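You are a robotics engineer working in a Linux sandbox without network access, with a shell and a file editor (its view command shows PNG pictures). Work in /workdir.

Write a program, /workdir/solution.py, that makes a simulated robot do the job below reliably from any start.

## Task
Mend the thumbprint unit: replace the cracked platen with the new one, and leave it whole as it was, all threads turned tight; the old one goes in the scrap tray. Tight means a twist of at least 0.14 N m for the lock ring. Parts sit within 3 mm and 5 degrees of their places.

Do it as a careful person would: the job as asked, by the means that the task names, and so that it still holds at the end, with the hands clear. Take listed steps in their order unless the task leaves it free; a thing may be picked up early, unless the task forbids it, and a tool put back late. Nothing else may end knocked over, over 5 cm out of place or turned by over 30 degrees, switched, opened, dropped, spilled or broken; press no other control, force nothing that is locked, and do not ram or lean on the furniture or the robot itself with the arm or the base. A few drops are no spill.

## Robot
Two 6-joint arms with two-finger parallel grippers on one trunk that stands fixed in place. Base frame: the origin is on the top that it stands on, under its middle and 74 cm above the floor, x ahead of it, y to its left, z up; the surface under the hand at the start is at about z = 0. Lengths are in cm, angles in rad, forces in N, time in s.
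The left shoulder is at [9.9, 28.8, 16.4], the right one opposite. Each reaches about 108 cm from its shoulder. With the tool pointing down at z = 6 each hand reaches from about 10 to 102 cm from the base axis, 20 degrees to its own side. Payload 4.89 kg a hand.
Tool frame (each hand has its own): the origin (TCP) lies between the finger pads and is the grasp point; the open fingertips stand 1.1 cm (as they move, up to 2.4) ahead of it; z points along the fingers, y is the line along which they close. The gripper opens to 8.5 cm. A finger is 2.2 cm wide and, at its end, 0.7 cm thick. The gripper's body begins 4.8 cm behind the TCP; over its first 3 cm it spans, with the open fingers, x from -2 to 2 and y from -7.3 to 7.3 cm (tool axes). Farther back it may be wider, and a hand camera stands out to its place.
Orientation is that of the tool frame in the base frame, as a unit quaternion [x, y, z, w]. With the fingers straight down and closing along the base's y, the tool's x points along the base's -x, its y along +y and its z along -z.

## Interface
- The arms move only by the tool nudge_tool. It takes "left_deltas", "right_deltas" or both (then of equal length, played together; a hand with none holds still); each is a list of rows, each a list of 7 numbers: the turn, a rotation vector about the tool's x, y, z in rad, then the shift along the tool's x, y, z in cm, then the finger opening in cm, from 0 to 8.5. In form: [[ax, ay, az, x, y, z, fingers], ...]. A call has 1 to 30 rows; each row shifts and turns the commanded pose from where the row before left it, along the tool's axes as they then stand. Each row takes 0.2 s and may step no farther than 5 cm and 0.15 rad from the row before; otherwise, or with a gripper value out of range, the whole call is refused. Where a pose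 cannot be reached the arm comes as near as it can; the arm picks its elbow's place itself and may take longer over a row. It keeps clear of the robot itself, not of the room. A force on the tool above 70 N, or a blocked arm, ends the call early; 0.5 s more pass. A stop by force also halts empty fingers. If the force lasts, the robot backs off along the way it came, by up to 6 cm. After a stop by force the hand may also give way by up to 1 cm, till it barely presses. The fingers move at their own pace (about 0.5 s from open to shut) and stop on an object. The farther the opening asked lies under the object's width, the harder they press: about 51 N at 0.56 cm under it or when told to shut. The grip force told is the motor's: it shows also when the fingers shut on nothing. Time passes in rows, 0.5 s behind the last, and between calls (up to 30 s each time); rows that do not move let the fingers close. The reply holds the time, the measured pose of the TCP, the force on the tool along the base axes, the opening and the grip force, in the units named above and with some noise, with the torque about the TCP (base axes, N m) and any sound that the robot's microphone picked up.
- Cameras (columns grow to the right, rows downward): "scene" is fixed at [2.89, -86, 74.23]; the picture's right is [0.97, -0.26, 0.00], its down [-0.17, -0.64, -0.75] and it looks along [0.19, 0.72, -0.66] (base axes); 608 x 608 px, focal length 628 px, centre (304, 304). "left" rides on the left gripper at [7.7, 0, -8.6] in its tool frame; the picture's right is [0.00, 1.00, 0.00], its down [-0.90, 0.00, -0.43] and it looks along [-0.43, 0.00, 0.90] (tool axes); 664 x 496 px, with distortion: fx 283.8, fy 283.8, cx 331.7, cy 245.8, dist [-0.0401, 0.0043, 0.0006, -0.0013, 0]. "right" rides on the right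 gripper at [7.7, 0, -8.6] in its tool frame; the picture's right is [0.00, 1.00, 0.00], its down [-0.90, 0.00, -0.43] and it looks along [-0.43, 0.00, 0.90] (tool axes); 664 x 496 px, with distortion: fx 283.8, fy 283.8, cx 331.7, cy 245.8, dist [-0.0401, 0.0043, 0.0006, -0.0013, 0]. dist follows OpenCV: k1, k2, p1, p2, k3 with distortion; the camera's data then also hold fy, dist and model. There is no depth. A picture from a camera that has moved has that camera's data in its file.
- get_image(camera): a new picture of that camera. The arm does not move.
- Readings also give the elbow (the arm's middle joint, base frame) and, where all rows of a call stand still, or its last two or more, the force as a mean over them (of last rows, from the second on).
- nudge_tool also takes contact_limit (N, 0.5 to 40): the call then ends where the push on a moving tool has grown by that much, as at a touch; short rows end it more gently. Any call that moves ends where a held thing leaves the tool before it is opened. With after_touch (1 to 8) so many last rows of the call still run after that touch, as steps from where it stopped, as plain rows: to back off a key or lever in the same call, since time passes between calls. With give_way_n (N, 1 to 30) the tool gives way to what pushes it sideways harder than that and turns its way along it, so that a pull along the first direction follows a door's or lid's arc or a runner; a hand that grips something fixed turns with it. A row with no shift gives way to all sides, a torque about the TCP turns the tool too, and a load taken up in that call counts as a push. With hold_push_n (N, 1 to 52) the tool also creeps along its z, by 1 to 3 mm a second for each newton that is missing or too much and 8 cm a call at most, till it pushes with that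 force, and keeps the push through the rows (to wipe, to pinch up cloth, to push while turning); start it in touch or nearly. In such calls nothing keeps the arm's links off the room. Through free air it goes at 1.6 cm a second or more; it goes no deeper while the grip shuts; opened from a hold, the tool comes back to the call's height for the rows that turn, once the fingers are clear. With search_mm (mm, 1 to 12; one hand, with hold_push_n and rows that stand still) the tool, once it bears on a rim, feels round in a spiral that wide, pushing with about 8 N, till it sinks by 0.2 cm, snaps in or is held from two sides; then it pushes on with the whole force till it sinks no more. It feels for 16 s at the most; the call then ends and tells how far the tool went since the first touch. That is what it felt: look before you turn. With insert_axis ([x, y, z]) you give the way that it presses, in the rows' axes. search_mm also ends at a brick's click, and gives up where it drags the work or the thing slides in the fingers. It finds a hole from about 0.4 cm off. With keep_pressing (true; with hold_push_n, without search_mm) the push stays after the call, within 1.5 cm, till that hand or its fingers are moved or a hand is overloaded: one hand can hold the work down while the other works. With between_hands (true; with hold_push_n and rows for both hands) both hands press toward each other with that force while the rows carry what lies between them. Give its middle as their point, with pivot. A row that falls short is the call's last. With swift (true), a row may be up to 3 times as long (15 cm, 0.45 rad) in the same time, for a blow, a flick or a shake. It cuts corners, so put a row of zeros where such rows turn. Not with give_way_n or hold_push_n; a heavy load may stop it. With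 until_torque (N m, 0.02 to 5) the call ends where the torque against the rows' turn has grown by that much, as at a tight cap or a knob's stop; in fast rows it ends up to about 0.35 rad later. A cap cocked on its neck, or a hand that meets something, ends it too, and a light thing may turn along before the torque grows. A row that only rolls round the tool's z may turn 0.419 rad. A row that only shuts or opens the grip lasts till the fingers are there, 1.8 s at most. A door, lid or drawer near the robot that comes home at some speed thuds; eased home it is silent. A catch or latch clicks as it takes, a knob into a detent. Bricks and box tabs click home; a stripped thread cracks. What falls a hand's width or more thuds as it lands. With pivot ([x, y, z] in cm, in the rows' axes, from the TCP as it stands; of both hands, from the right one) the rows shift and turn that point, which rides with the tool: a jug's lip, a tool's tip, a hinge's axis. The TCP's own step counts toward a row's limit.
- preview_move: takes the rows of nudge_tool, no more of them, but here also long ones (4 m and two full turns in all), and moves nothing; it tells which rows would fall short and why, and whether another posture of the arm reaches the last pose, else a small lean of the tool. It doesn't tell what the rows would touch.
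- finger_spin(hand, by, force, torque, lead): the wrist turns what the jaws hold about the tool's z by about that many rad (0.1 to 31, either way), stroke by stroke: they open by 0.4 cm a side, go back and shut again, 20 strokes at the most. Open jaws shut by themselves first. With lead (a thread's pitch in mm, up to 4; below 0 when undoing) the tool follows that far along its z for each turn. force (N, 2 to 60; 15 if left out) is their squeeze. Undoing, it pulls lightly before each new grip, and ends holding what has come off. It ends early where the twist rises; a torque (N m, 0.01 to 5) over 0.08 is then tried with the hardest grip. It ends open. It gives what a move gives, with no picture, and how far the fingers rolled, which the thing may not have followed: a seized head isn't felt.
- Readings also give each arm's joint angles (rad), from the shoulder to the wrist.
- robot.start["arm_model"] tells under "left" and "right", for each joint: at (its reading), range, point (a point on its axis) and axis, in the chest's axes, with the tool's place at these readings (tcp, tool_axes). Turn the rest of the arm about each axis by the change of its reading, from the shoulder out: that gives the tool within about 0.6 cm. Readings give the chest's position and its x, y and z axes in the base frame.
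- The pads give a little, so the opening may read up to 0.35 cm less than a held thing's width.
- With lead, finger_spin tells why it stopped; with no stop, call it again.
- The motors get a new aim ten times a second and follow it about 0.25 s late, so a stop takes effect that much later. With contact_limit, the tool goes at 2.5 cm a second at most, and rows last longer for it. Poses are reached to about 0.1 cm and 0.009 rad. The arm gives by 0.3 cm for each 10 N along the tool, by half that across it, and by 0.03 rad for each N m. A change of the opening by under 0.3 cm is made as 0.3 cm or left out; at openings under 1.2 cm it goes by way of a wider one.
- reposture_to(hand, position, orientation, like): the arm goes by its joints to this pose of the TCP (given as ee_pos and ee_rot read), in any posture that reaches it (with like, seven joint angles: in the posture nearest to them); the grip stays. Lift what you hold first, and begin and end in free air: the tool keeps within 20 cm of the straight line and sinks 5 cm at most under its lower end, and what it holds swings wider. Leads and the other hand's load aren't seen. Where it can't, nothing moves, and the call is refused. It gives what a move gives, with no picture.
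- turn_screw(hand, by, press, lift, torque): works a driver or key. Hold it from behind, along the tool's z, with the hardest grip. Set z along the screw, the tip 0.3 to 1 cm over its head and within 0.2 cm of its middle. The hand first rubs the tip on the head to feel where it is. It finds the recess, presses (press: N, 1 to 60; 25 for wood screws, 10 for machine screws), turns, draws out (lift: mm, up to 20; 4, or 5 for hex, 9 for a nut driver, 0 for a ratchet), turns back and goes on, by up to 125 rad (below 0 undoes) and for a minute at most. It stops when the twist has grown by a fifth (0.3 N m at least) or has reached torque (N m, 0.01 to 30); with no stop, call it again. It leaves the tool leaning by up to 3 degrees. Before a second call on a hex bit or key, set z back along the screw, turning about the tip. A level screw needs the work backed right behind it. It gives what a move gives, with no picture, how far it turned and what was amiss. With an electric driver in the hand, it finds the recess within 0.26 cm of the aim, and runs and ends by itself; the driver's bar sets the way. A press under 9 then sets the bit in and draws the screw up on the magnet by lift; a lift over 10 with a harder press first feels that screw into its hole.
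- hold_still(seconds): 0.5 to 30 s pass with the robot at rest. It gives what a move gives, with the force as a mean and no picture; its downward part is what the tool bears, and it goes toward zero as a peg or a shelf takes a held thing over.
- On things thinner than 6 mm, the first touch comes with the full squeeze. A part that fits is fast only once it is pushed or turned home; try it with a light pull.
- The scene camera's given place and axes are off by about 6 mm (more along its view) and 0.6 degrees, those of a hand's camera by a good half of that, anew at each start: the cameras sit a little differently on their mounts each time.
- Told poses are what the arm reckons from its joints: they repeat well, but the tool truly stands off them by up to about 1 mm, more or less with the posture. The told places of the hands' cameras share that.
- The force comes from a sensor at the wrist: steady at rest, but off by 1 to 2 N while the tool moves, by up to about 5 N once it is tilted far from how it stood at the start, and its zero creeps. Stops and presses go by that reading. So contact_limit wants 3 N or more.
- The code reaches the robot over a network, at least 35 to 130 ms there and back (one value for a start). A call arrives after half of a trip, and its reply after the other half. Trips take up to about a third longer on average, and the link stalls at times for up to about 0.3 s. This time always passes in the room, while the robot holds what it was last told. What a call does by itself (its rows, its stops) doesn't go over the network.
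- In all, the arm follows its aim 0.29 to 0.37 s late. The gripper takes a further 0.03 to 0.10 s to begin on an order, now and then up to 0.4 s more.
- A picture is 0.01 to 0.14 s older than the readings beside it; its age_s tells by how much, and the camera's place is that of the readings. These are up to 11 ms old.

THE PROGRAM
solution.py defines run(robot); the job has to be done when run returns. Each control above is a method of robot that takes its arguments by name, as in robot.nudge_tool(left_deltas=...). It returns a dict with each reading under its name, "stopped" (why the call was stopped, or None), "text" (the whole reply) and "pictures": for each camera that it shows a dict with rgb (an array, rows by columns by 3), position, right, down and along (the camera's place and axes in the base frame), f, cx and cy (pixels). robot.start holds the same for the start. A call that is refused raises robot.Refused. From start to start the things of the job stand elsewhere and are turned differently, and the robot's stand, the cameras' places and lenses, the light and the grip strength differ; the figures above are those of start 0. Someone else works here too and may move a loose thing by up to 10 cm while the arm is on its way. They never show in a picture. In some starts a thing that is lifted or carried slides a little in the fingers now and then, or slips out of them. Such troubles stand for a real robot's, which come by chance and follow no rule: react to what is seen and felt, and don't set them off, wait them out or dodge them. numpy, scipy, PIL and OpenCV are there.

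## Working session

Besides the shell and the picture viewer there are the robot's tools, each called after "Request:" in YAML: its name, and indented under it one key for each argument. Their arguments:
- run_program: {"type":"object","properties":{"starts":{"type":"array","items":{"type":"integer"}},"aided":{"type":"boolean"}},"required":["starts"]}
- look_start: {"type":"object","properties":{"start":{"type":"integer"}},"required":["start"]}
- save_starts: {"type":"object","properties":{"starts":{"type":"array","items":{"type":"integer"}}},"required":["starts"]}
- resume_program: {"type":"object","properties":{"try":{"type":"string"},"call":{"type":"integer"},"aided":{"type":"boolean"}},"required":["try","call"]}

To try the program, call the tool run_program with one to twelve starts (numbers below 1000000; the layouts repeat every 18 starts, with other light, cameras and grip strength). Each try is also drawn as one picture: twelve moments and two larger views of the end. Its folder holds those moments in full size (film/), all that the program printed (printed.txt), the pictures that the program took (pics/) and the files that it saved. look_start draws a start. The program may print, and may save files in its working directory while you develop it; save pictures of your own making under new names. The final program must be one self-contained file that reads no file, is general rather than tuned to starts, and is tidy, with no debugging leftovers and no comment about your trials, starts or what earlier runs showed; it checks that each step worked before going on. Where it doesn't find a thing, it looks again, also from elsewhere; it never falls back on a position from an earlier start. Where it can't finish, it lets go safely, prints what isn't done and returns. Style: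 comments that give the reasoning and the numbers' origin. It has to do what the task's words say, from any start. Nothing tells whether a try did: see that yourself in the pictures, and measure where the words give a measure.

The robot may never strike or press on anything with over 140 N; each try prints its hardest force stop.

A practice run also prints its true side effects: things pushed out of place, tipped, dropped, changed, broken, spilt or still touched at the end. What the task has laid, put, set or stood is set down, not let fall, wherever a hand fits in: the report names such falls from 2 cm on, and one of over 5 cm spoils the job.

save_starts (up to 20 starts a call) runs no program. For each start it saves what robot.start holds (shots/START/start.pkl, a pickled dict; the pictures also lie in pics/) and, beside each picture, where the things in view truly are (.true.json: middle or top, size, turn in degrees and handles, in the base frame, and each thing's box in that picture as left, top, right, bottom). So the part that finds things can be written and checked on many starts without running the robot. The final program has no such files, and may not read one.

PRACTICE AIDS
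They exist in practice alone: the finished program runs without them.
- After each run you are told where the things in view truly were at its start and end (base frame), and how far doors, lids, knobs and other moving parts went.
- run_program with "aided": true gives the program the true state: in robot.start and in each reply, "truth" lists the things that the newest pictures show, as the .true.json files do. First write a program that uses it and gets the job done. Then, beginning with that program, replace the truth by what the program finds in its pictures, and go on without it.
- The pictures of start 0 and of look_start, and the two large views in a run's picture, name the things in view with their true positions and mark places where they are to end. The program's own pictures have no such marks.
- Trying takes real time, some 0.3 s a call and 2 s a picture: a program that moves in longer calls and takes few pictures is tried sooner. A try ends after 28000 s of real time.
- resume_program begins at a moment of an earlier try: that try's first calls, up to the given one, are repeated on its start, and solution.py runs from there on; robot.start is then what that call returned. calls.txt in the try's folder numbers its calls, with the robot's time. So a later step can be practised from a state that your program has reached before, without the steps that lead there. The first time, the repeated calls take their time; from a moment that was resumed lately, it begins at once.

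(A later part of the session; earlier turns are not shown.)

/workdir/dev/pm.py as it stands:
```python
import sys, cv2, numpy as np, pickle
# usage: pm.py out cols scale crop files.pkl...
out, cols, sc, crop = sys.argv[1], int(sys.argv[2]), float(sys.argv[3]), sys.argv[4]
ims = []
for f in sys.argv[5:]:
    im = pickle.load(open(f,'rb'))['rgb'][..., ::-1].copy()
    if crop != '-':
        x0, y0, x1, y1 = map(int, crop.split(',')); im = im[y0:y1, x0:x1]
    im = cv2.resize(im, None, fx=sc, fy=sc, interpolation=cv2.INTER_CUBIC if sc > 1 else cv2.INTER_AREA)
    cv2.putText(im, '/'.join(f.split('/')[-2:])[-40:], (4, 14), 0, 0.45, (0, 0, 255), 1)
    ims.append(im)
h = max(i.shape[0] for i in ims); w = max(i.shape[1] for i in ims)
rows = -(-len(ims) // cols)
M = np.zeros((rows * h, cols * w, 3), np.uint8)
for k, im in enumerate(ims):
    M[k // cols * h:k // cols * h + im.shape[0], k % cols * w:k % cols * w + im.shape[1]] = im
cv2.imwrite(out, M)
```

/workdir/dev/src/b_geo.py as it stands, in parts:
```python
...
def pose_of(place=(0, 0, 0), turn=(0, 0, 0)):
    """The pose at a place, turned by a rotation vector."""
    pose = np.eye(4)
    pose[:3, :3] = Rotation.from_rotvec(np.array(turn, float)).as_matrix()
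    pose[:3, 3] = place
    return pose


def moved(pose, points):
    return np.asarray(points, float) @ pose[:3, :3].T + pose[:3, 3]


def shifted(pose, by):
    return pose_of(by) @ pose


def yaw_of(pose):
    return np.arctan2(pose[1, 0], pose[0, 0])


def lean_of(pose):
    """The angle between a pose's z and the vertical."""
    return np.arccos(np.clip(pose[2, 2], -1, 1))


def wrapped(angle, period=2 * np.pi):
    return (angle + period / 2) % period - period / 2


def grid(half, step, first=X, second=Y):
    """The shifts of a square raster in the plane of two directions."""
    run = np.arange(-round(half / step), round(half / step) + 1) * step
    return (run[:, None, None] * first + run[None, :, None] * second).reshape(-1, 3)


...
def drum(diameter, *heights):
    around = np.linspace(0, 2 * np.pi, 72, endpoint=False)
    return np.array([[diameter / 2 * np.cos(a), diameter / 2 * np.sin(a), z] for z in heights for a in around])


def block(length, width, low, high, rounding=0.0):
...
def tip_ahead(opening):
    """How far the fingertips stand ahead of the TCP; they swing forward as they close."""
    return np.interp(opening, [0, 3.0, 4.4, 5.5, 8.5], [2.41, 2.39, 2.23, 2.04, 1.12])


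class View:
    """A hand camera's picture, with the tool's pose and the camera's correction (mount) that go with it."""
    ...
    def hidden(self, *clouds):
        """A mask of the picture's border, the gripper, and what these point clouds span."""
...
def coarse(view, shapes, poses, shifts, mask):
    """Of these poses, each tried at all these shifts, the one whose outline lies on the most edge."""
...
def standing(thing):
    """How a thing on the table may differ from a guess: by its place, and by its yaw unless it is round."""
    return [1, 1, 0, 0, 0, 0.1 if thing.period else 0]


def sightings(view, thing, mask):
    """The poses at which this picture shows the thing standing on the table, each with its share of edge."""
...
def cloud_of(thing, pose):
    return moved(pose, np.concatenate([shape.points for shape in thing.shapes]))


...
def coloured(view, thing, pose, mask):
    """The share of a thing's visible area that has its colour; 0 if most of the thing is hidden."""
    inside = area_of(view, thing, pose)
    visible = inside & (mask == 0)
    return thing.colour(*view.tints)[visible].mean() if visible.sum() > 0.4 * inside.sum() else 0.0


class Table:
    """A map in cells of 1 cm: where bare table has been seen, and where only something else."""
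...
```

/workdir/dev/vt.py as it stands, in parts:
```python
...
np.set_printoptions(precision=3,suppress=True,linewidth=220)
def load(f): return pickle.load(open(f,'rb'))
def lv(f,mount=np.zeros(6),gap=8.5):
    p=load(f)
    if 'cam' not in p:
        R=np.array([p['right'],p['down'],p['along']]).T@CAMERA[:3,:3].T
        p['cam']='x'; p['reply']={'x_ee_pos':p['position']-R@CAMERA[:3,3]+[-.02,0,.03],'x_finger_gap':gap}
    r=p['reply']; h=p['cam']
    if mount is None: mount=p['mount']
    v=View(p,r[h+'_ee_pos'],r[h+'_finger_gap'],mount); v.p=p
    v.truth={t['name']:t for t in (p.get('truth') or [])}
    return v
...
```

View /tmp/a.png

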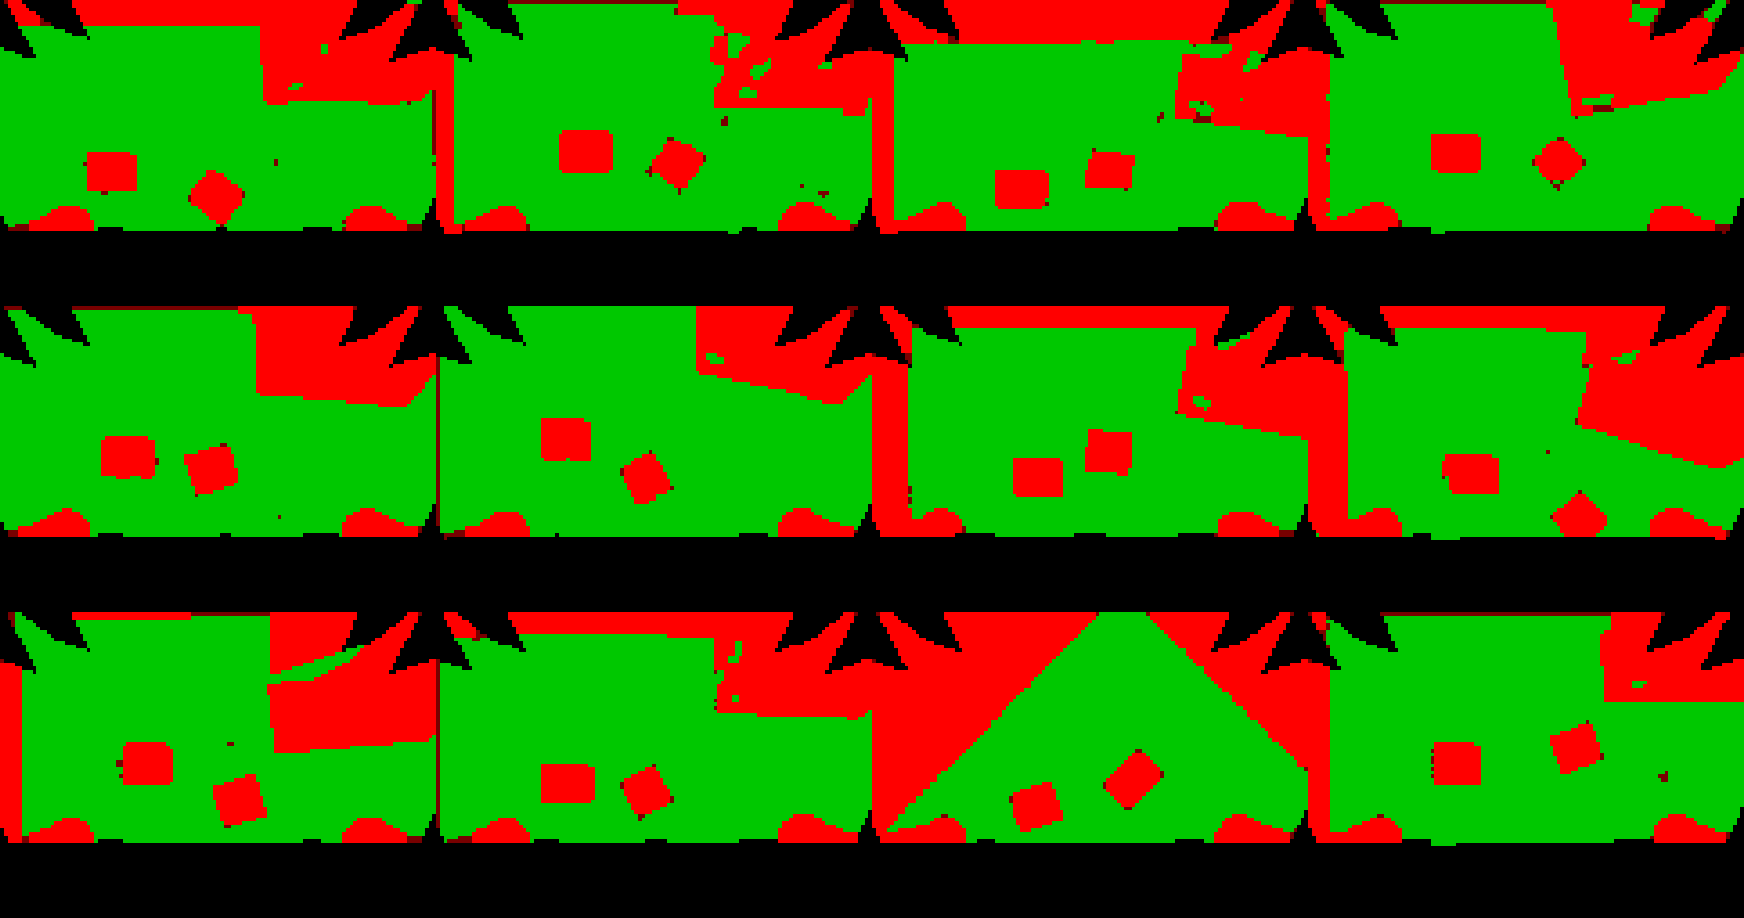

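```bash
cd /workdir && cat > dev/src/c_hand.py <<'E'


# ---------------------------------------------------------------------------------------------------
# The hands

class Trouble(Exception):
    """A step has not worked."""


class Slipped(Trouble):
    """A held thing has left the fingers."""


DOWN = pose_of(turn=np.pi * Y)
WRIST = 2.85  # the wrist rolls 3.05 rad either way from its middle

# The hand as balls (x, y, z, radius) in the tool frame: knuckles, body, flange, camera.
HAND_BALLS = np.array([[0, -5, -5, 2.3], [0, 5, -5, 2.3], [0, 0, -10, 4.5], [0, 0, -17, 4.5], [7.7, 0, -10, 3.5]])


def tool_at(place, heading, pitch=0.0):
    """Fingers down and the camera looking along the heading; a pitch tips the fingers that way too."""
    return pose_of(place, heading * Z) @ pose_of(turn=-pitch * Y) @ DOWN


def heading_of(tool):
    turn = Rotation.from_matrix((tool @ DOWN)[:3, :3]).as_quat()
    return 2 * np.arctan2(turn[2], turn[3])


def turned(pose, angle, about=None):
    """A pose turned about the vertical through its own place, or through another."""
    place = pose[:3, 3] if about is None else about
    return pose_of(place, angle * Z) @ shifted(pose, -place)


class Hand:
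    def __init__(self, robot, side, readings):
        self.robot, self.side, self.readings = robot, side, readings
        self.base = np.array(robot.start['arm_model'][side]['point'][0]) * [1, 1, 0]
        self.outward = np.sign(self.base[1])
        self.mount = np.zeros(6)
        self.opening = 8.5
        self.held = None   # the thing in the fingers,
        self.grasp = None  # and its pose in the tool frame

    def reads(self, name):
        return np.array(self.readings[f'{self.side}_{name}'], float)

    @property
    def pose(self):
        return pose_of(self.reads('ee_pos'), Rotation.from_quat(self.reads('ee_rot')).as_rotvec())

    @property
    def load(self):
        return self.pose @ self.grasp

    def middle(self, place):
        """The heading that leaves the wrist mid-range: the arm's plane passes 13.3 cm beside the tool."""
        away = (place - self.base)[:2]
        return np.arctan2(away[1], away[0]) + self.outward * np.arcsin(min(1, 13.3 / np.linalg.norm(away)))

    def heading(self, tool):
        """A pose's heading, counted so that the wrist gets there without passing its stop."""
        middle = self.middle(tool[:3, 3])
        return middle + wrapped(heading_of(tool) - middle)

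    def can_head(self, heading, place):
        return abs(wrapped(heading - self.middle(place))) < WRIST

    def path(self, start, end, step=3.0):
        first, last = self.heading(start), self.heading(end)
        tilts = [Rotation.from_matrix((turned(tool, -heading) @ DOWN)[:3, :3]).as_rotvec()
                 for tool, heading in ((start, first), (end, last))]
        way = end[:3, 3] - start[:3, 3]
        count = int(max(np.linalg.norm(way) / step, (abs(last - first) + np.linalg.norm(tilts[1] - tilts[0])) / 0.14)) + 1
        return [pose_of(start[:3, 3] + s * way, (first + s * (last - first)) * Z)
                @ pose_of(turn=tilts[0] + s * (tilts[1] - tilts[0])) @ DOWN for s in np.linspace(0, 1, count + 1)]

    def rows(self, poses):
        steps = [np.linalg.inv(before) @ after for before, after in zip(poses, poses[1:])]
        return [[*Rotation.from_matrix(step[:3, :3]).as_rotvec(), *step[:3, 3]] for step in steps]

    def deltas(self, rows):
        return {f'{self.side}_deltas': [[*map(float, row), float(self.opening)] for row in rows]}

    def play(self, rows, **options):
        """Run rows of six numbers; returns why they were stopped, if they were."""
        for k in range(0, len(rows), 30):
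            reply = self.robot.nudge_tool(**self.deltas(rows[k:k + 30]), **options)
            self.readings.update(reply)
            if self.held and not self.grips(self.held):
                thing, self.held = self.held, None
                raise Slipped(f'the {thing.name} slipped out of the fingers')
            if reply['stopped']:
                return reply['stopped']
        return None

    def rest(self, rows=2, **options):
        return self.play([np.zeros(6)] * rows, **options)

    def grips(self, thing):
        # Empty fingers either shut, or stop at the opening asked and press on nothing.
        return self.reads('finger_gap') > 0.6 * thing.width and self.reads('finger_force') > 6

    def fingers(self, opening):
        self.opening = opening
        self.rest(1)

    def release(self, opening):
        self.held = None
        self.fingers(opening)

    def go(self, *targets, step=3.0):
        """Move through free air, and make sure of having arrived."""
        poses = [self.pose]
        for target in targets:
            poses += self.path(poses[-1], target, step)[1:]
        stopped = self.play(self.rows(poses) + [np.zeros(6)])
        for _ in range(2):  # a long way, or one begun under load, ends a few millimetres off
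            if stopped or self.off(targets[-1]) < 0.2:
                break
            stopped = self.play(self.rows(self.path(self.pose, targets[-1], 1.0)) + [np.zeros(6)])
        if stopped or self.off(targets[-1]) > 0.4:
            raise Trouble(f'the {self.side} hand could not get to {np.round(targets[-1][:3, 3])}')

    def off(self, target):
        """How far the hand is from a pose, taken at the TCP and 3 cm ahead of it."""
        return np.linalg.norm(moved(self.pose, [0 * Z, 3 * Z]) - moved(target, [0 * Z, 3 * Z]), axis=1).max()

    def settle(self, target):
        """Take up the joints' play of about a millimetre, by adding what is missing till it is gone."""
        for _ in range(5):
            if self.off(target) < 0.03:
                break
            self.play(self.rows(self.path(self.pose, target, 1.0)) + [np.zeros(6)])

    def feel(self, way, limit, step=0.2):
        """Shift the hand by a vector; returns whether it met a force of limit first."""
        start = self.pose
        return bool(self.play(self.rows(self.path(start, shifted(start, way), step)), contact_limit=limit))

    def reaches(self, *targets):
        """Whether the arm can go on through these poses; it knows its own body, but not the room."""
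        poses = [self.pose]
        for target in targets:
            way = self.path(poses[-1], target)
            poses += [way[k] for k in np.unique(np.linspace(0, len(way) - 1, 7).astype(int))[1:]]
        return not any('fall short' in key for key in self.robot.preview_move(**self.deltas(self.rows(poses))))

    def look(self):
        picture = self.robot.get_image(camera=self.side)['pictures'][self.side]
        return View(picture, self.reads('ee_pos'), float(self.reads('finger_gap')), self.mount)
E
cat > dev/src/d_job.py <<'E'


# ---------------------------------------------------------------------------------------------------
# The job

HIGH = 34.0     # the TCP's height for looking round: the leaflet, the tallest thing here, stands 27 cm
CLEAR = 10.2    # things are carried with their foot at this height, 1.3 cm over the whole unit
LEAD = 0.15 / (2 * np.pi)  # the ring's travel for each rad; its thread has a pitch of 1.5 mm
MAST = np.array([[x, y, 10.0] for x in range(-10, 7, 2) for y in (-3, 3)] + [[x, 0, 60.0] for x in (-6, -3, 0)])


class Job:
    def __init__(self, robot):
        readings = dict(robot.start)
        self.hands = [Hand(robot, side, readings) for side in ('right', 'left')]
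        self.hand, self.helper = self.hands
        self.table = Table()
        self.at = {}  # the poses of the unit, the tray and the parts that stand on the table
        self.stack = [OLD, SEAL, RING, GUIDE]  # what is in the unit, from the bottom up
        self.tall = np.zeros((0, 3))

    # ----- Knowing the table

    def survey(self):
        """Find the unit, the tray and the new platen, and map the table."""
        for hand in self.hands:
            hand.go(shifted(hand.pose, (HIGH + 2 - hand.pose[2, 3]) * Z))
        # The hand that is farther out on its own side moves first, and so makes room for the other.
        order = sorted(self.hands, key=lambda hand: hand.outward * hand.pose[1, 3])
        things = {WHOLE.name: WHOLE, TRAY.name: TRAY, NEW.name: NEW}
        seen = {name: [] for name in things}
        for x, y, turn in ((32, 16, 0), (20, 16, 0), (16, 12, 1.2), (26, 30, 0), (18, 14, -1.2), (42, 18, 0)):
            for hand in order:
                hand.go(tool_at((x, hand.outward * y, HIGH), -hand.outward * turn))
            for hand in order:
                view = hand.look()
                self.table.add(view)
                for name, thing in things.items():
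                    seen[name] += sightings(view, thing, view.hidden())
            self.at = {name: pose for name in things for pose in agreed(seen[name])}
            if len(self.at) == len(things) and x < 30:
                break
        else:
            raise Trouble('not found: ' + ', '.join(name for name in things if name not in self.at))
        self.map_tall()
        side = self.at[UNIT.name][1, 3] + self.at[NEW.name][1, 3]
        self.hand, self.helper = self.hands if side < 10 else self.hands[::-1]
        self.stand_by(self.helper)

    def map_tall(self):
        """Take whatever else covers the table to be as tall as the leaflet."""
        known = [(pose[:3, 3], RADIUS[name] + 2) for name, pose in self.at.items()]
        strange = self.table.strange(known + [(hand.base, 13) for hand in self.hands] + [(-2 * X, 10)])
        edge = strange & (cv2.erode(strange.astype(np.uint8), np.ones((3, 3))) == 0)
        self.tall = self.table.CELLS[edge] + 27 * Z

    def stand_by(self, hand):
        hand.go(shifted(hand.pose, max(0, HIGH - 6 - hand.pose[2, 3]) * Z), tool_at((28, hand.outward * 30, HIGH + 2), 0))

    def obstacles(self, but=None):
        """Columns (x, y, top) along the outlines of all that stands on the table."""
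        columns = [self.tall, MAST]
        for name, pose in self.at.items():
            if name != but:
                columns.append(moved(pose, COLUMNS[name]))
        return np.concatenate(columns)

    def crowding(self, tool, opening, columns):
        """How much the hand at this pose intrudes on a margin of 3 cm round the obstacles."""
        fingers = [[0, side * (opening / 2 + 0.4), tip_ahead(opening) - 1.0, 1.1] for side in (-1, 1)]
        balls = np.r_[HAND_BALLS, fingers]
        apart = moved(tool, balls[:, :3])[:, None] - columns
        apart[..., 2] = np.maximum(apart[..., 2], 0)
        room = np.linalg.norm(apart, axis=2).min(axis=1) - balls[:, 3]
        return np.sum(np.maximum(3 - room, 0) ** 2)

    def free_spot(self):
        """A spot of bare table near the unit with room for the open hand, and in easy reach of it."""
        cells = self.table.CELLS
        room = cv2.distanceTransform(self.table.bare.astype(np.uint8), cv2.DIST_L2, 5)
        for name, pose in self.at.items():
            room = np.minimum(room, np.linalg.norm(cells - pose[:3, 3], axis=-1) - RADIUS[name])
        for columns, margin in ((self.tall, 4), (MAST, 3)):
            for column in columns:
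                room = np.minimum(room, np.linalg.norm(cells[..., :2] - column[:2], axis=-1) - margin)
        # The upright hand cannot come down within 23 cm of its arm's base.
        easy = abs(np.linalg.norm(cells - self.hand.base, axis=-1) - 48) < 20
        merit = np.minimum(room, 8) - 0.2 * np.linalg.norm(cells - self.at[UNIT.name][:3, 3], axis=-1)
        merit[~easy | (room < 4.5)] = -np.inf
        if merit.max() == -np.inf:
            raise Trouble('no free spot on the table')
        return cells[np.unravel_index(merit.argmax(), merit.shape)]

    # ----- Moving about

    def travel(self, hand, target):
        """Go up, across and down to a pose, turning where there is most room for the camera to swing."""
        start = hand.pose
        below = start[2, 3] - hand.load[2, 3] + (1.8 if hand.held is SEAL and OLD not in self.stack else 0) if hand.held else 2.5
        start, end = (shifted(tool, max(0, CLEAR + below - tool[2, 3]) * Z) for tool in (start, target))
        if np.linalg.norm((start - end)[:2, 3]) < 1.5 and abs(hand.heading(start) - hand.heading(end)) < 0.2:
            return hand.go(target)
        first, last, columns = hand.heading(start), hand.heading(end), self.obstacles()
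        ways = [[start, end]]
        for share in (0, 0.5, 1):
            place = start[:3, 3] + share * (end - start)[:3, 3]
            if max(abs(heading - hand.middle(place)) for heading in (first, last)) < WRIST:
                ways.append([start, shifted(start, place - start[:3, 3]), shifted(end, place - end[:3, 3]), end])
        way = min(ways, key=lambda way: round(max(self.crowding(tool, hand.reads('finger_gap'), columns)
                                                  for leg in zip(way, way[1:]) for tool in hand.path(*leg))))
        return hand.go(*way, target)

    def best(self, hand, tools, opening, but=None):
        """Of these poses the one in reach with most room, and then with least turning."""
        columns, now = self.obstacles(but), hand.heading(hand.pose)
        tools = [tool for tool in tools if hand.can_head(heading_of(tool), tool[:3, 3])]
        tools.sort(key=lambda tool: self.crowding(tool, opening, columns) + 0.2 * abs(hand.heading(tool) - now))
        for tool in tools[:8]:
            if hand.reaches(shifted(hand.pose, max(0, 16 - hand.pose[2, 3]) * Z), shifted(tool, 10 * Z), shifted(tool, -0.5 * Z)):
                return tool
        return None

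    # ----- Seeing the unit and the held part

    def calibrate(self):
        """Fit the camera's mount and the unit's pose together, to views from four sides and two heights."""
        hand = self.hand
        for _ in range(3):
            place = self.at[UNIT.name][:3, 3]
            self.travel(hand, tool_at(place + 24 * Z, hand.middle(place)))
            view = hand.look()
            found = sightings(view, WHOLE, view.hidden())
            if found:
                self.at[UNIT.name] = found[0][1]
                if np.linalg.norm(found[0][1][:3, 3] - place) < 2:
                    break
        place = self.at[UNIT.name][:3, 3]
        views = []
        for turn, z in ((-2.3, 19), (-2.3, 13), (-0.8, 13), (0.8, 13), (2.3, 13), (2.3, 19), (0.8, 19)):
            hand.go(tool_at(place + z * Z, hand.middle(place) + turn))
            hand.rest(1)
            views.append(hand.look())
        pose, share = fit(views, [view.hidden() for view in views], WHOLE.shapes, self.at[UNIT.name],
                          standing(UNIT), hand.mount, (20, 14, 9, 5, 3, 2, 1.5))
        note('calibrated', hand.mount, share)
        if share < 0.7:
            raise Trouble('the views of the unit do not agree')
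        self.at[UNIT.name] = pose
        for view in views:
            self.table.add(view)
        self.map_tall()

    def see_unit(self, view, *hiding):
        """Measure the unit again, for it stands loose and every push can shift it."""
        pose = self.at[UNIT.name]
        top = block(5.6, 5.6, 5, 9) if GUIDE in self.stack else drum(4.6, 5, 9)
        mask = view.hidden(moved(pose, top), *hiding)
        pose, share = fit([view], [mask], UNIT.shapes, pose, standing(UNIT))
        if share < 0.75:
            guess = coarse(view, UNIT.shapes, [turned(pose, turn) for turn in np.arange(-0.3, 0.31, 0.04)], grid(1.8, 0.12), mask)
            pose, share = max((pose, share), fit([view], [mask], UNIT.shapes, guess, standing(UNIT)), key=lambda one: one[1])
        note('unit', pose[:2, 3], np.degrees(yaw_of(pose)), share)
        if share < 0.5:
            raise Trouble('the unit is not where it was')
        self.at[UNIT.name] = pose
        return pose

    def see_held(self, view):
        """Measure how the held part sits in the fingers; returns its pose."""
        hand, thing, mask = self.hand, self.hand.held, view.hidden()
        expected = view.tool @ hand.grasp
        twist = 0.02 if thing.period else 0
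        pose, share = fit([view], [mask], thing.shapes, expected, [0.3, 0.1, 0, 0, 0, twist])
        guess = coarse(view, thing.shapes, [expected @ pose_of(turn=tilt * Y) for tilt in np.arange(-0.3, 0.31, 0.1)],
                       grid(1.4, 0.1, expected[:3, 0], expected[:3, 2]), mask)
        slid, more = fit([view], [mask], thing.shapes, guess, [0.5, 0.1, 0.5, 0, 0.2, twist])
        note('held', thing.name, (np.linalg.inv(expected) @ pose)[:3, 3], share, '| free', (np.linalg.inv(expected) @ slid)[:3, 3],
             np.degrees(lean_of(np.linalg.inv(expected) @ slid)), more)
        if more > share + 0.15:
            pose = slid
        hand.grasp = np.linalg.inv(view.tool) @ pose
        return pose

    # ----- Taking parts and setting them down

    def close_on(self, thing, pose):
        hand = self.hand
        hand.fingers(thing.width - 0.4 if thing is SEAL else 0)
        if not hand.grips(thing) or abs(hand.reads('finger_gap') - thing.width) > 0.4:
            hand.fingers(opening_for(thing))
            raise Trouble(f'the fingers missed the {thing.name}')
        # The fingers centre it and square it up; its x is taken along the heading from here on.
        hand.held = thing
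        hand.grasp = np.linalg.inv(hand.pose) @ pose_of(pose[:3, 3], heading_of(hand.pose) * Z)
        hand.grasp[1, 3] = 0
        self.see_held(hand.look())

    def grips_for(self, thing, pose, pitch=0.0):
        """The tool's poses for taking an upright part from all sides."""
        headings = yaw_of(pose) + np.arange(0, 2 * np.pi, thing.period or np.pi / 8)
        # A pitched hand turns about its pads' ends, and stays as high at their lower corner.
        pad = pose[:3, 3] + (thing.grip - 2.0 + 1.1 * np.sin(abs(pitch))) * Z
        return [tool_at(pad, heading, pitch) @ pose_of(-2.0 * Z) for heading in headings]

    def reach_into_unit(self, thing, heading=None):
        """Bring the open fingers round the unit's topmost part and close them."""
        hand = self.hand
        seat = shifted(self.at[UNIT.name], thing.seat * Z)
        tool = self.best(hand, self.grips_for(thing, seat), opening_for(thing)) if heading is None else \
            tool_at(seat[:3, 3] + thing.grip * Z, heading)
        if tool is None:
            raise Trouble('the unit is out of reach')
        hand.opening = opening_for(thing)
        self.travel(hand, shifted(tool, (13 - tool[2, 3]) * Z))
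        before = self.at[UNIT.name]
        tool = self.see_unit(hand.look()) @ np.linalg.inv(before) @ tool
        hand.go(shifted(tool, (11.6 - tool[2, 3]) * Z))
        if hand.feel(tool[:3, 3] - hand.pose[:3, 3], 6, 0.4):
            raise Trouble(f'the fingers met something beside the {thing.name}')
        hand.settle(tool)
        self.close_on(thing, shifted(self.at[UNIT.name], thing.seat * Z))

    def fetch(self, thing):
        """Pick a part up from the table, looking at it on the way in case it has been moved."""
        hand, opening = self.hand, opening_for(thing)
        hand.opening = opening
        for _ in range(4):
            pose = self.at[thing.name]
            tool = next((tool for pitch in (0, 0.25, -0.25, 0.5, -0.5)
                         for tool in [self.best(hand, self.grips_for(thing, pose, pitch), opening, thing.name)]
                         if tool is not None), None)
            if tool is None:
                raise Trouble(f'the {thing.name} is out of reach')
            self.travel(hand, shifted(tool, 11 * Z))
            view = hand.look()
            found = [seen for _, seen in sightings(view, thing, view.hidden())]
            note('fetch', thing.name, pose[:3, 3], [seen[:2, 3] for seen in found])
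            if not found:
                raise Trouble(f'the {thing.name} is not where it was')
            seen = min(found, key=lambda seen: np.linalg.norm((seen - pose)[:3, 3]))
            self.at[thing.name] = seen = alike(thing, seen, pose)
            if np.linalg.norm((seen - pose)[:3, 3]) > 1.5:
                continue
            tool = seen @ np.linalg.inv(pose) @ tool
            hand.go(shifted(tool, (thing.height - thing.grip + 3.4) * Z))
            view = hand.look()
            near, share = fit([view], [view.hidden()], thing.shapes, seen, standing(thing), reaches=(8, 5, 3, 2, 1.5))
            note('near', near[:2, 3], share)
            if share < 0.45:
                continue
            tool = near @ np.linalg.inv(seen) @ tool
            hand.go(shifted(tool, (thing.height - thing.grip + 2.8) * Z))
            if hand.feel(tool[:3, 3] - hand.pose[:3, 3], 5, 0.3):
                hand.go(shifted(hand.pose, 6 * Z))
                continue
            hand.settle(tool)
            self.close_on(thing, near)
            self.taken_from = self.at.pop(thing.name)
            return
        raise Trouble(f'could not pick up the {thing.name}')

    def holding(self, hand, place, yaws):
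        """The tool's poses that stand the held part upright at a place."""
        return [pose_of(place, yaw * Z) @ np.linalg.inv(hand.grasp) for yaw in yaws]

    def park(self):
        """Stand the held part on a free spot of the table."""
        hand, thing = self.hand, self.hand.held
        spot = self.free_spot()
        tool = self.best(hand, self.holding(hand, spot, heading_of(hand.pose) + np.arange(0, 2 * np.pi, np.pi / 8)), opening_for(thing))
        if tool is None:
            raise Trouble('the free spot is out of reach')
        self.travel(hand, shifted(tool, 2.5 * Z))
        pose = self.see_held(hand.look())
        hand.go(*self.holding(hand, spot + 0.6 * Z, [yaw_of(pose)]))
        if not hand.feel(-1.6 * Z, 3.5, 0.12):
            raise Trouble(f'found no table under the {thing.name}')
        note('parked', thing.name, hand.load[:3, 3])
        self.at[thing.name] = pose_of(hand.load[:3, 3] * [1, 1, 0], yaw_of(hand.load) * Z)
        hand.release(opening_for(thing))
        hand.go(shifted(hand.pose, 6 * Z))

    # ----- Taking the unit apart

    def lift_off(self):
        """Draw the held part straight up, slowly till it is clear of the stack."""
        hand = self.hand
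        for k in range(8):
            hand.play([[0, 0, 0, 0, 0, -0.1], np.zeros(6)])
            note('lift', hand.pose[2, 3], hand.reads('force'))
        hand.go(shifted(hand.pose, (CLEAR - hand.load[2, 3]) * Z), step=0.6)
        self.stack.remove(hand.held)

    def remove_guide(self):
        self.reach_into_unit(GUIDE)
        self.guide_turn = yaw_of(self.hand.load) - yaw_of(self.at[UNIT.name])
        self.lift_off()
        self.park()

    def stroke_start(self, sense):
        place = self.at[UNIT.name][:3, 3]
        return self.hand.middle(place) - sense * 2.5

    def regrip_ring(self, heading):
        """Open, roll back to this heading and take the ring again, centred on the unit as it now stands."""
        hand = self.hand
        foot = hand.load[2, 3]
        hand.release(opening_for(RING))
        turn = heading - hand.heading(hand.pose)
        count = int(abs(turn) / 0.4) + 1
        hand.play([[0, 0, -turn / count, 0, 0, 0]] * count + [np.zeros(6)])
        pose = shifted(self.see_unit(hand.look()), foot * Z)
        hand.settle(tool_at(pose[:3, 3] + RING.grip * Z, heading))
        self.close_on(RING, pose)

    def remove_ring(self):
        hand = self.hand
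        self.reach_into_unit(RING, self.stroke_start(1))
        for k in range(6):
            hand.play([[0, 0, -0.05, 0, 0, -0.05 * LEAD], np.zeros(6)])
            note('undo', hand.reads('moment'), hand.reads('force'))
        for stroke in range(8):
            count = int((self.stroke_start(-1) - hand.heading(hand.pose)) / 0.25)
            hand.play([[0, 0, -0.25, 0, 0, -0.25 * LEAD]] * count + [np.zeros(6)])
            note('stroke', hand.load[:3, 3], hand.reads('moment'), hand.reads('force'))
            level = hand.pose
            if not hand.feel(0.5 * Z, 5, 0.1):
                break
            hand.settle(level)
            self.regrip_ring(self.stroke_start(1))
        else:
            raise Trouble('the lock ring does not come off')
        self.lift_off()
        self.park()

    def remove_seal(self):
        hand = self.hand
        self.reach_into_unit(SEAL)
        hand.fingers(0)
        for k in range(5):
            hand.play([[0, 0, 0, 0, 0, -0.1], np.zeros(6)])
            note('lift', hand.pose[2, 3], hand.reads('force'))
        hand.go(shifted(hand.pose, 4 * Z), step=0.6)
        self.stack.remove(SEAL)
        view = hand.look()
        pose = self.see_held(view) @ pose_of((OLD.seat - SEAL.seat) * Z)
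        note('old', coloured(view, OLD._replace(shapes=[rim(1.8, 3.2)]), pose, view.hidden()))
        self.stack.remove(OLD)
        self.part_them()
        self.scrap(self.helper)
        self.stand_by(self.helper)
        self.park()

    def part_them(self):
        """Pull the cracked platen out of the held seal with the other hand.

        The hands meet at a right angle, each pitched 45 degrees toward the other: the helper takes the
        platen's foot from the side, and the working hand draws the seal off along its fingers.
        """
        hand, helper = self.hand, self.helper
        across = -hand.outward * np.pi / 2
        meet = np.array([28, -3 * hand.outward, 17.0])
        self.travel(hand, tool_at(meet, across))
        hand.go(tool_at(meet, across, np.pi / 4))
        self.see_held(hand.look())
        seal = hand.load
        # The 2.2 cm wide fingers pass 4 mm beyond the seal, their pads' middle on the platen's axis.
        tool = tool_at(moved(seal, -1.5 * Z), -across, np.pi / 4) @ pose_of(-1.3 * Z)
        helper.opening = 5
        back = tool @ pose_of(-9 * Z)
        helper.go(shifted(turned(tool_at(back[:3, 3], 0), 0), 8 * Z), back)
        helper.go(tool @ pose_of(-3.5 * Z))
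        if helper.feel(tool[:3, 3] - helper.pose[:3, 3], 6, 0.4):
            raise Trouble('the hands met')
        helper.settle(tool)
        helper.fingers(0)
        if not helper.grips(OLD):
            raise Trouble('the helper missed the cracked platen')
        helper.held, helper.grasp = OLD, np.linalg.inv(helper.pose) @ seal @ pose_of((OLD.seat - SEAL.seat) * Z)
        for k in range(8):
            hand.play([[0, 0, 0, 0, 0, -0.1]] * 2 + [np.zeros(6)])
            note('part', hand.reads('force'), helper.reads('force'), helper.reads('finger_gap'))
        hand.go(hand.pose @ pose_of(-4 * Z), step=0.6)
        hand.go(tool_at(hand.pose[:3, 3] + [0, 9 * hand.outward, 0], across))

    def scrap(self, hand):
        """Lay the held cracked platen in the middle of the tray."""
        place = self.at[TRAY.name][:3, 3]
        heading = hand.heading(hand.pose)
        hand.go(tool_at(hand.pose[:3, 3], heading))
        self.travel(hand, tool_at(place + 15 * Z, heading))
        view = hand.look()
        found = sightings(view, TRAY, view.hidden(cloud_of(OLD, hand.load)))
        note('tray', place, [(share, pose[:2, 3]) for share, pose in found])
        if found:
            self.at[TRAY.name] = found[0][1]
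            place = found[0][1][:3, 3]
        self.travel(hand, tool_at(place + 4.5 * Z, heading))
        if not hand.feel(-2.5 * Z, 3.5, 0.15):
            raise Trouble('found no tray under the cracked platen')
        note('scrapped', hand.pose[:3, 3])
        hand.release(4.2)
        hand.go(shifted(hand.pose, 8 * Z))
        hand.look()

    # ----- Putting it together

    def line_up(self, foot, yaw):
        """Hold the part upright on the unit's axis with its foot at this height, measuring both at once."""
        hand = self.hand
        for _ in range(4):
            view = hand.look()
            held = self.see_held(view)
            unit = self.see_unit(view, cloud_of(hand.held, held))
            goal = pose_of(unit[:3, 3] + foot * Z, (yaw_of(unit) + yaw) * Z)
            note('line', (goal - held)[:3, 3])
            near = np.linalg.norm((goal - held)[:3, 3]) < 0.1
            hand.settle(goal @ np.linalg.inv(hand.grasp))
            if near:
                return

    def bring(self, mouth, yaws):
        """Carry the held part to the unit, and line it up just over the height where it meets the stack."""
        hand, unit = self.hand, self.at[UNIT.name]
        tool = self.best(hand, self.holding(hand, unit[:3, 3] + mouth * Z, yaws), hand.held.width)
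        if tool is None:
            raise Trouble('the unit is out of reach')
        self.travel(hand, shifted(tool, (CLEAR - mouth) * Z))
        self.line_up(mouth + 0.4, yaw_of(tool @ hand.grasp) - yaw_of(unit))

    def lower(self, foot, limit=4):
        """Lower the held part till it touches or its foot is at this height; returns the foot's height."""
        hand = self.hand
        hand.feel((foot - hand.load[2, 3]) * Z, limit, 0.12)
        note('lowered', hand.held.name, hand.load[:3, 3], hand.reads('force'))
        return hand.load[2, 3]

    def leave(self):
        hand, thing = self.hand, self.hand.held
        hand.release(opening_for(thing))
        self.stack.append(thing)
        hand.go(shifted(hand.pose, (13 - hand.pose[2, 3]) * Z), step=1.5)
        view = hand.look()
        unit = self.see_unit(view)
        pose, share = fit([view], [view.hidden()], thing.shapes, shifted(unit, thing.seat * Z), [0.2, 0.2, 0.3, 0.1, 0.1, 0.05 * bool(thing.period)])
        note('left', thing.name, (np.linalg.inv(unit) @ pose)[:3, 3], np.degrees(lean_of(pose)), share)

    def fit_platen(self):
        self.fetch(NEW)
        if lean_of(self.hand.pose @ DOWN) > 0.1:
            self.park()
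            self.fetch(NEW)
        self.bring(6.3, np.arange(0, 2 * np.pi, np.pi / 8))
        self.lower(NEW.seat - 0.4)
        self.leave()

    def fit_seal(self):
        hand = self.hand
        self.fetch(SEAL)
        self.bring(8.7, np.arange(0, 2 * np.pi, np.pi / 8))
        self.lower(SEAL.seat - 0.3)
        for k in range(10):
            hand.play([[0, 0, 0, 0, 0, 0.15], np.zeros(6)])
            note('push', hand.load[:3, 3], hand.reads('force'))
            if hand.reads('force')[2] > 22:
                break
        self.leave()

    def fit_ring(self):
        hand = self.hand
        self.fetch(RING)
        self.bring(8.7, [self.stroke_start(-1)])
        self.lower(RING.seat)
        for stroke in range(8):
            hand.rest(3, hold_push_n=5)
            count = int((hand.heading(hand.pose) - self.stroke_start(1)) / 0.15)
            stopped = hand.play([[0, 0, 0.15, 0, 0, 0.15 * LEAD]] * count, until_torque=0.15)
            note('screw', count, hand.load[:3, 3], hand.reads('moment'), hand.reads('force'), stopped)
            if stopped:
                break
            self.regrip_ring(self.stroke_start(-1))
        else:
            raise Trouble('the lock ring does not get tight')
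        self.regrip_ring(hand.middle(hand.pose[:3, 3]) + 0.5)
        hand.rest(3, hold_push_n=10)
        for k in range(16):
            hand.play([[0, 0, 0.04, 0, 0, 0], np.zeros(6), np.zeros(6)])
            note('tighten', hand.heading(hand.pose), hand.reads('moment'), hand.reads('force'))
            if abs(hand.reads('moment')[2]) > 0.27:
                break
        self.leave()

    def fit_guide(self):
        hand = self.hand
        self.fetch(GUIDE)
        turn = yaw_of(hand.load) - yaw_of(self.taken_from)
        self.bring(8.7, yaw_of(self.at[UNIT.name]) + self.guide_turn + turn + np.array([0.0]))
        self.lower(GUIDE.seat - 0.3)
        for k in range(10):
            hand.play([[0, 0, 0, 0, 0, 0.12], np.zeros(6)])
            note('push', hand.load[:3, 3], hand.reads('force'))
            if hand.reads('force')[2] > 22:
                break
        self.leave()


RADIUS = {UNIT.name: 8.9, TRAY.name: 8.2, GUIDE.name: 3.9, RING.name: 2.2, SEAL.name: 1.7, NEW.name: 1.4, OLD.name: 1.4}
COLUMNS = {thing.name: np.concatenate([shape.points[::max(1, len(shape.points) // 24)] for shape in thing.shapes])
           for thing in (RING, SEAL, NEW, OLD)}
for _thing, _boxes in ((UNIT, ((13, 12, 1.5), (8, 8, 5))), (TRAY, ((13, 10, 2.8),)), (GUIDE, ((5.5, 5.5, 3.85),))):
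    COLUMNS[_thing.name] = np.concatenate([grid(0.5, 0.125) * [length, width, 0] + top * Z for length, width, top in _boxes])


def opening_for(thing):
    return thing.width + 1.7


def alike(thing, pose, to):
    """Of the poses in which a thing looks like this, the one whose yaw is nearest to another's."""
    turn = yaw_of(pose) - yaw_of(to)
    return turned(pose, (wrapped(turn, thing.period) if thing.period else 0) - turn)


def agreed(found):
    """The best of the sightings that another view bears out, in a list that is empty if there is none.

    A picture of a thing on the leaflet seems to stand elsewhere from each viewpoint.
    """
    support = [sum(share for share, other in found if np.linalg.norm((other - pose)[:3, 3]) < 2) + 0.1 * own for own, pose in found]
    return [found[np.argmax(support)][1]] if found and max(support) > 1.25 else []


def run(robot):
    job = Job(robot)
    for step in (job.survey, job.calibrate, job.remove_guide, job.remove_ring, job.remove_seal,
                 job.fit_platen, job.fit_seal, job.fit_ring, job.fit_guide):
        note('STEP', step.__name__)
        step()
    job.stand_by(job.hand)
E
cat > dev/debug.py <<'E'


# ===== development hooks =====
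import pickle, traceback
np.set_printoptions(precision=2, suppress=True, linewidth=250)
_log = open('log.txt', 'w'); _n = [0]; _state = {}
def note(*a):
    f = lambda x: round(float(x), 2) if isinstance(x, (float, np.floating)) else x
    print(f"{_state['r'].get('time', 0):6.1f} c{_state.get('calls', 0)}", *map(f, a), file=_log, flush=True)
def _look(self):
    got = self.robot.get_image(camera=self.side); picture = got['pictures'][self.side]
    pic = dict(picture); pic['truth'] = got.get('truth'); pic['cam'] = self.side; pic['mount'] = self.mount.copy()
    pic['reply'] = {k: v for k, v in self.readings.items() if k not in ('pictures', 'arm_model', 'truth')}
    pic['held'] = self.held and self.held.name; pic['grasp'] = self.grasp
    pic['rgb'] = cv2.imencode('.png', pic['rgb'])[1]
    pickle.dump(pic, open(f'v{_n[0]:03d}.pkl', 'wb'))
    t = {x['name']: x for x in got.get('truth') or []}
    note(f'  v{_n[0]:03d}', self.side[0], self.pose[:3, 3], round(self.heading(self.pose), 2), ' '.join(
        f"{k.split()[-1][:4] if k != 'cracked platen' else 'old'}{x['centre'][0]},{x['centre'][1]},{x['foot_top_z'][0]}" + (f"/t{x['tilt']}" if x['tilt'] else '') + (f"/y{x['yaw']:.0f}" if k in ('thumbprint unit', 'finger guide') else '')
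        for k, x in t.items() if 'centre' in x and k not in ('leaflet',)))
    _n[0] += 1
    return View(picture, self.reads('ee_pos'), float(self.reads('finger_gap')), self.mount)
Hand.look = _look
class _Spy:
    def __init__(s, robot): s._r = robot; s.start = robot.start; s.Refused = robot.Refused
    def __getattr__(s, name):
        def call(**kw):
            _state['calls'] = _state.get('calls', 0) + 1
            got = getattr(s._r, name)(**kw)
            if got.get('stopped') and not (kw.get('contact_limit') and 'contact' in got['stopped'][:60]): note('   STOP', got['stopped'][:200])
            for k in got:
                if 'sound' in k or 'heard' in k: note('   SOUND', got[k])
            return got
        return call
_init = Hand.__init__
def _hinit(self, robot, side, readings): _init(self, robot, side, readings); _state['r'] = readings
Hand.__init__ = _hinit
_run = run
def run(robot):
    try: _run(_Spy(robot))
    except Exception as e:
        note('CRASH', traceback.format_exc()); print('CRASH', repr(e))
    print('time', _state['r']['time'], 'calls', _state['calls'], 'pics', _n[0])
E
cat > dev/build.sh <<'E'
#!/bin/bash
cd /workdir
if [ "$1" = final ]; then python3 dev/strip.py > solution.py; else cat dev/src/*.py dev/debug.py $1 > solution.py; fi
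python3 -c "import ast;ast.parse(open('solution.py').read())" && wc -l solution.py
E
chmod +x dev/build.sh && dev/build.sh && python3 - <<'E'
s=open('/workdir/dev/vt.py').read()
s=s.replace("    if 'cam' not in p:","    if p['rgb'].ndim<3: p['rgb']=cv2.imdecode(p['rgb'],1)\n    if 'cam' not in p:")
s=s.replace("def load(f)","def note(*a): print(*a)\ndef load(f)")
open('/workdir/dev/vt.py','w').write(s)
s=open('/workdir/dev/pm.py').read()
s=s.replace("im = pickle.load(open(f,'rb'))['rgb'][..., ::-1].copy()","im = pickle.load(open(f,'rb'))['rgb']; im = (cv2.imdecode(im,1) if im.ndim<3 else im)[..., ::-1].copy()")
open('/workdir/dev/pm.py','w').write(s)
E
df -h /workdir | tail -1
```

```text
1125 solution.py
/dev/vda        252G  1.9G   80G   3% /
```

Request:
run_program:
  starts: [0,3]
  aided: true

```text
start 0: the program ran to its end; ended at 80 s after 59 calls; force stops 1, the hardest at 86 N; side effects: tr guide is still touched; picture: runs/011_start0/film.png
truly, at the start (base frame, cm): thumbprint unit middle [15.6, 0.4, 3.2], turned -126.0 degrees; platen middle [24.9, -15.1, 1.6], turned -26.0 degrees; finger guide middle [15.6, 0.4, 6.9], turned -126.0 degrees; cracked platen middle [15.6, 0.4, 7.1], turned -126.0 degrees; scrap tray top [22.0, 29.0, 0.4], turned -90.0 degrees; leaflet middle [50.8, -33.1, 13.3], turned -89.0 degrees
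truly, at the end (base frame, cm): thumbprint unit middle [27.0, 13.1, 3.2], turned -126.0 degrees; platen middle [24.9, -15.1, 1.6], turned -26.0 degrees; lock ring middle [27.0, 13.1, 7.0], turned -126.0 degrees; finger guide middle [27.1, 13.2, 7.3], turned -126.0 degrees; cracked platen middle [27.0, 13.1, 7.1], turned -126.0 degrees; scrap tray top [22.0, 29.0, 0.4], turned -90.0 degrees; scrap tray middle [22.0, 29.0, 1.4], turned -90.0 degrees
CRASH Trouble('the right hand could not get to [27. 13.  6.]')
time 80.3 calls 59 pics 14

start 3: the program ran to its end; ended at 86 s after 60 calls; force stops 1, the hardest at 81 N; side effects: tr guide is still touched; picture: runs/011_start3/film.png
truly, at the start (base frame, cm): thumbprint unit middle [25.0, -8.9, 3.2], turned -135.0 degrees; platen middle [26.5, -26.2, 1.6], turned -70.0 degrees; finger guide middle [25.0, -8.9, 6.9], turned -135.0 degrees; cracked platen middle [25.0, -8.9, 7.1], turned -135.0 degrees; scrap tray top [27.0, 19.0, 0.4], turned -90.0 degrees; leaflet middle [50.3, -31.5, 13.3], turned -78.0 degrees
truly, at the end (base frame, cm): thumbprint unit middle [36.2, 4.0, 3.2], turned -135.0 degrees; platen middle [26.5, -26.2, 1.6], turned -70.0 degrees; lock ring middle [36.2, 4.0, 7.0], turned -135.0 degrees; finger guide middle [36.2, 4.0, 7.4], turned -135.0 degrees; cracked platen middle [36.2, 4.0, 7.1], turned -135.0 degrees; scrap tray top [27.0, 19.0, 0.4], turned -90.0 degrees; scrap tray middle [27.0, 19.0, 1.4], turned -90.0 degrees; leaflet middle [50.3, -31.5, 13.3], turned -78.0 degrees
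CRASH Trouble('the right hand could not get to [36.  4.  6.]')
time 85.8 calls 60 pics 14
```

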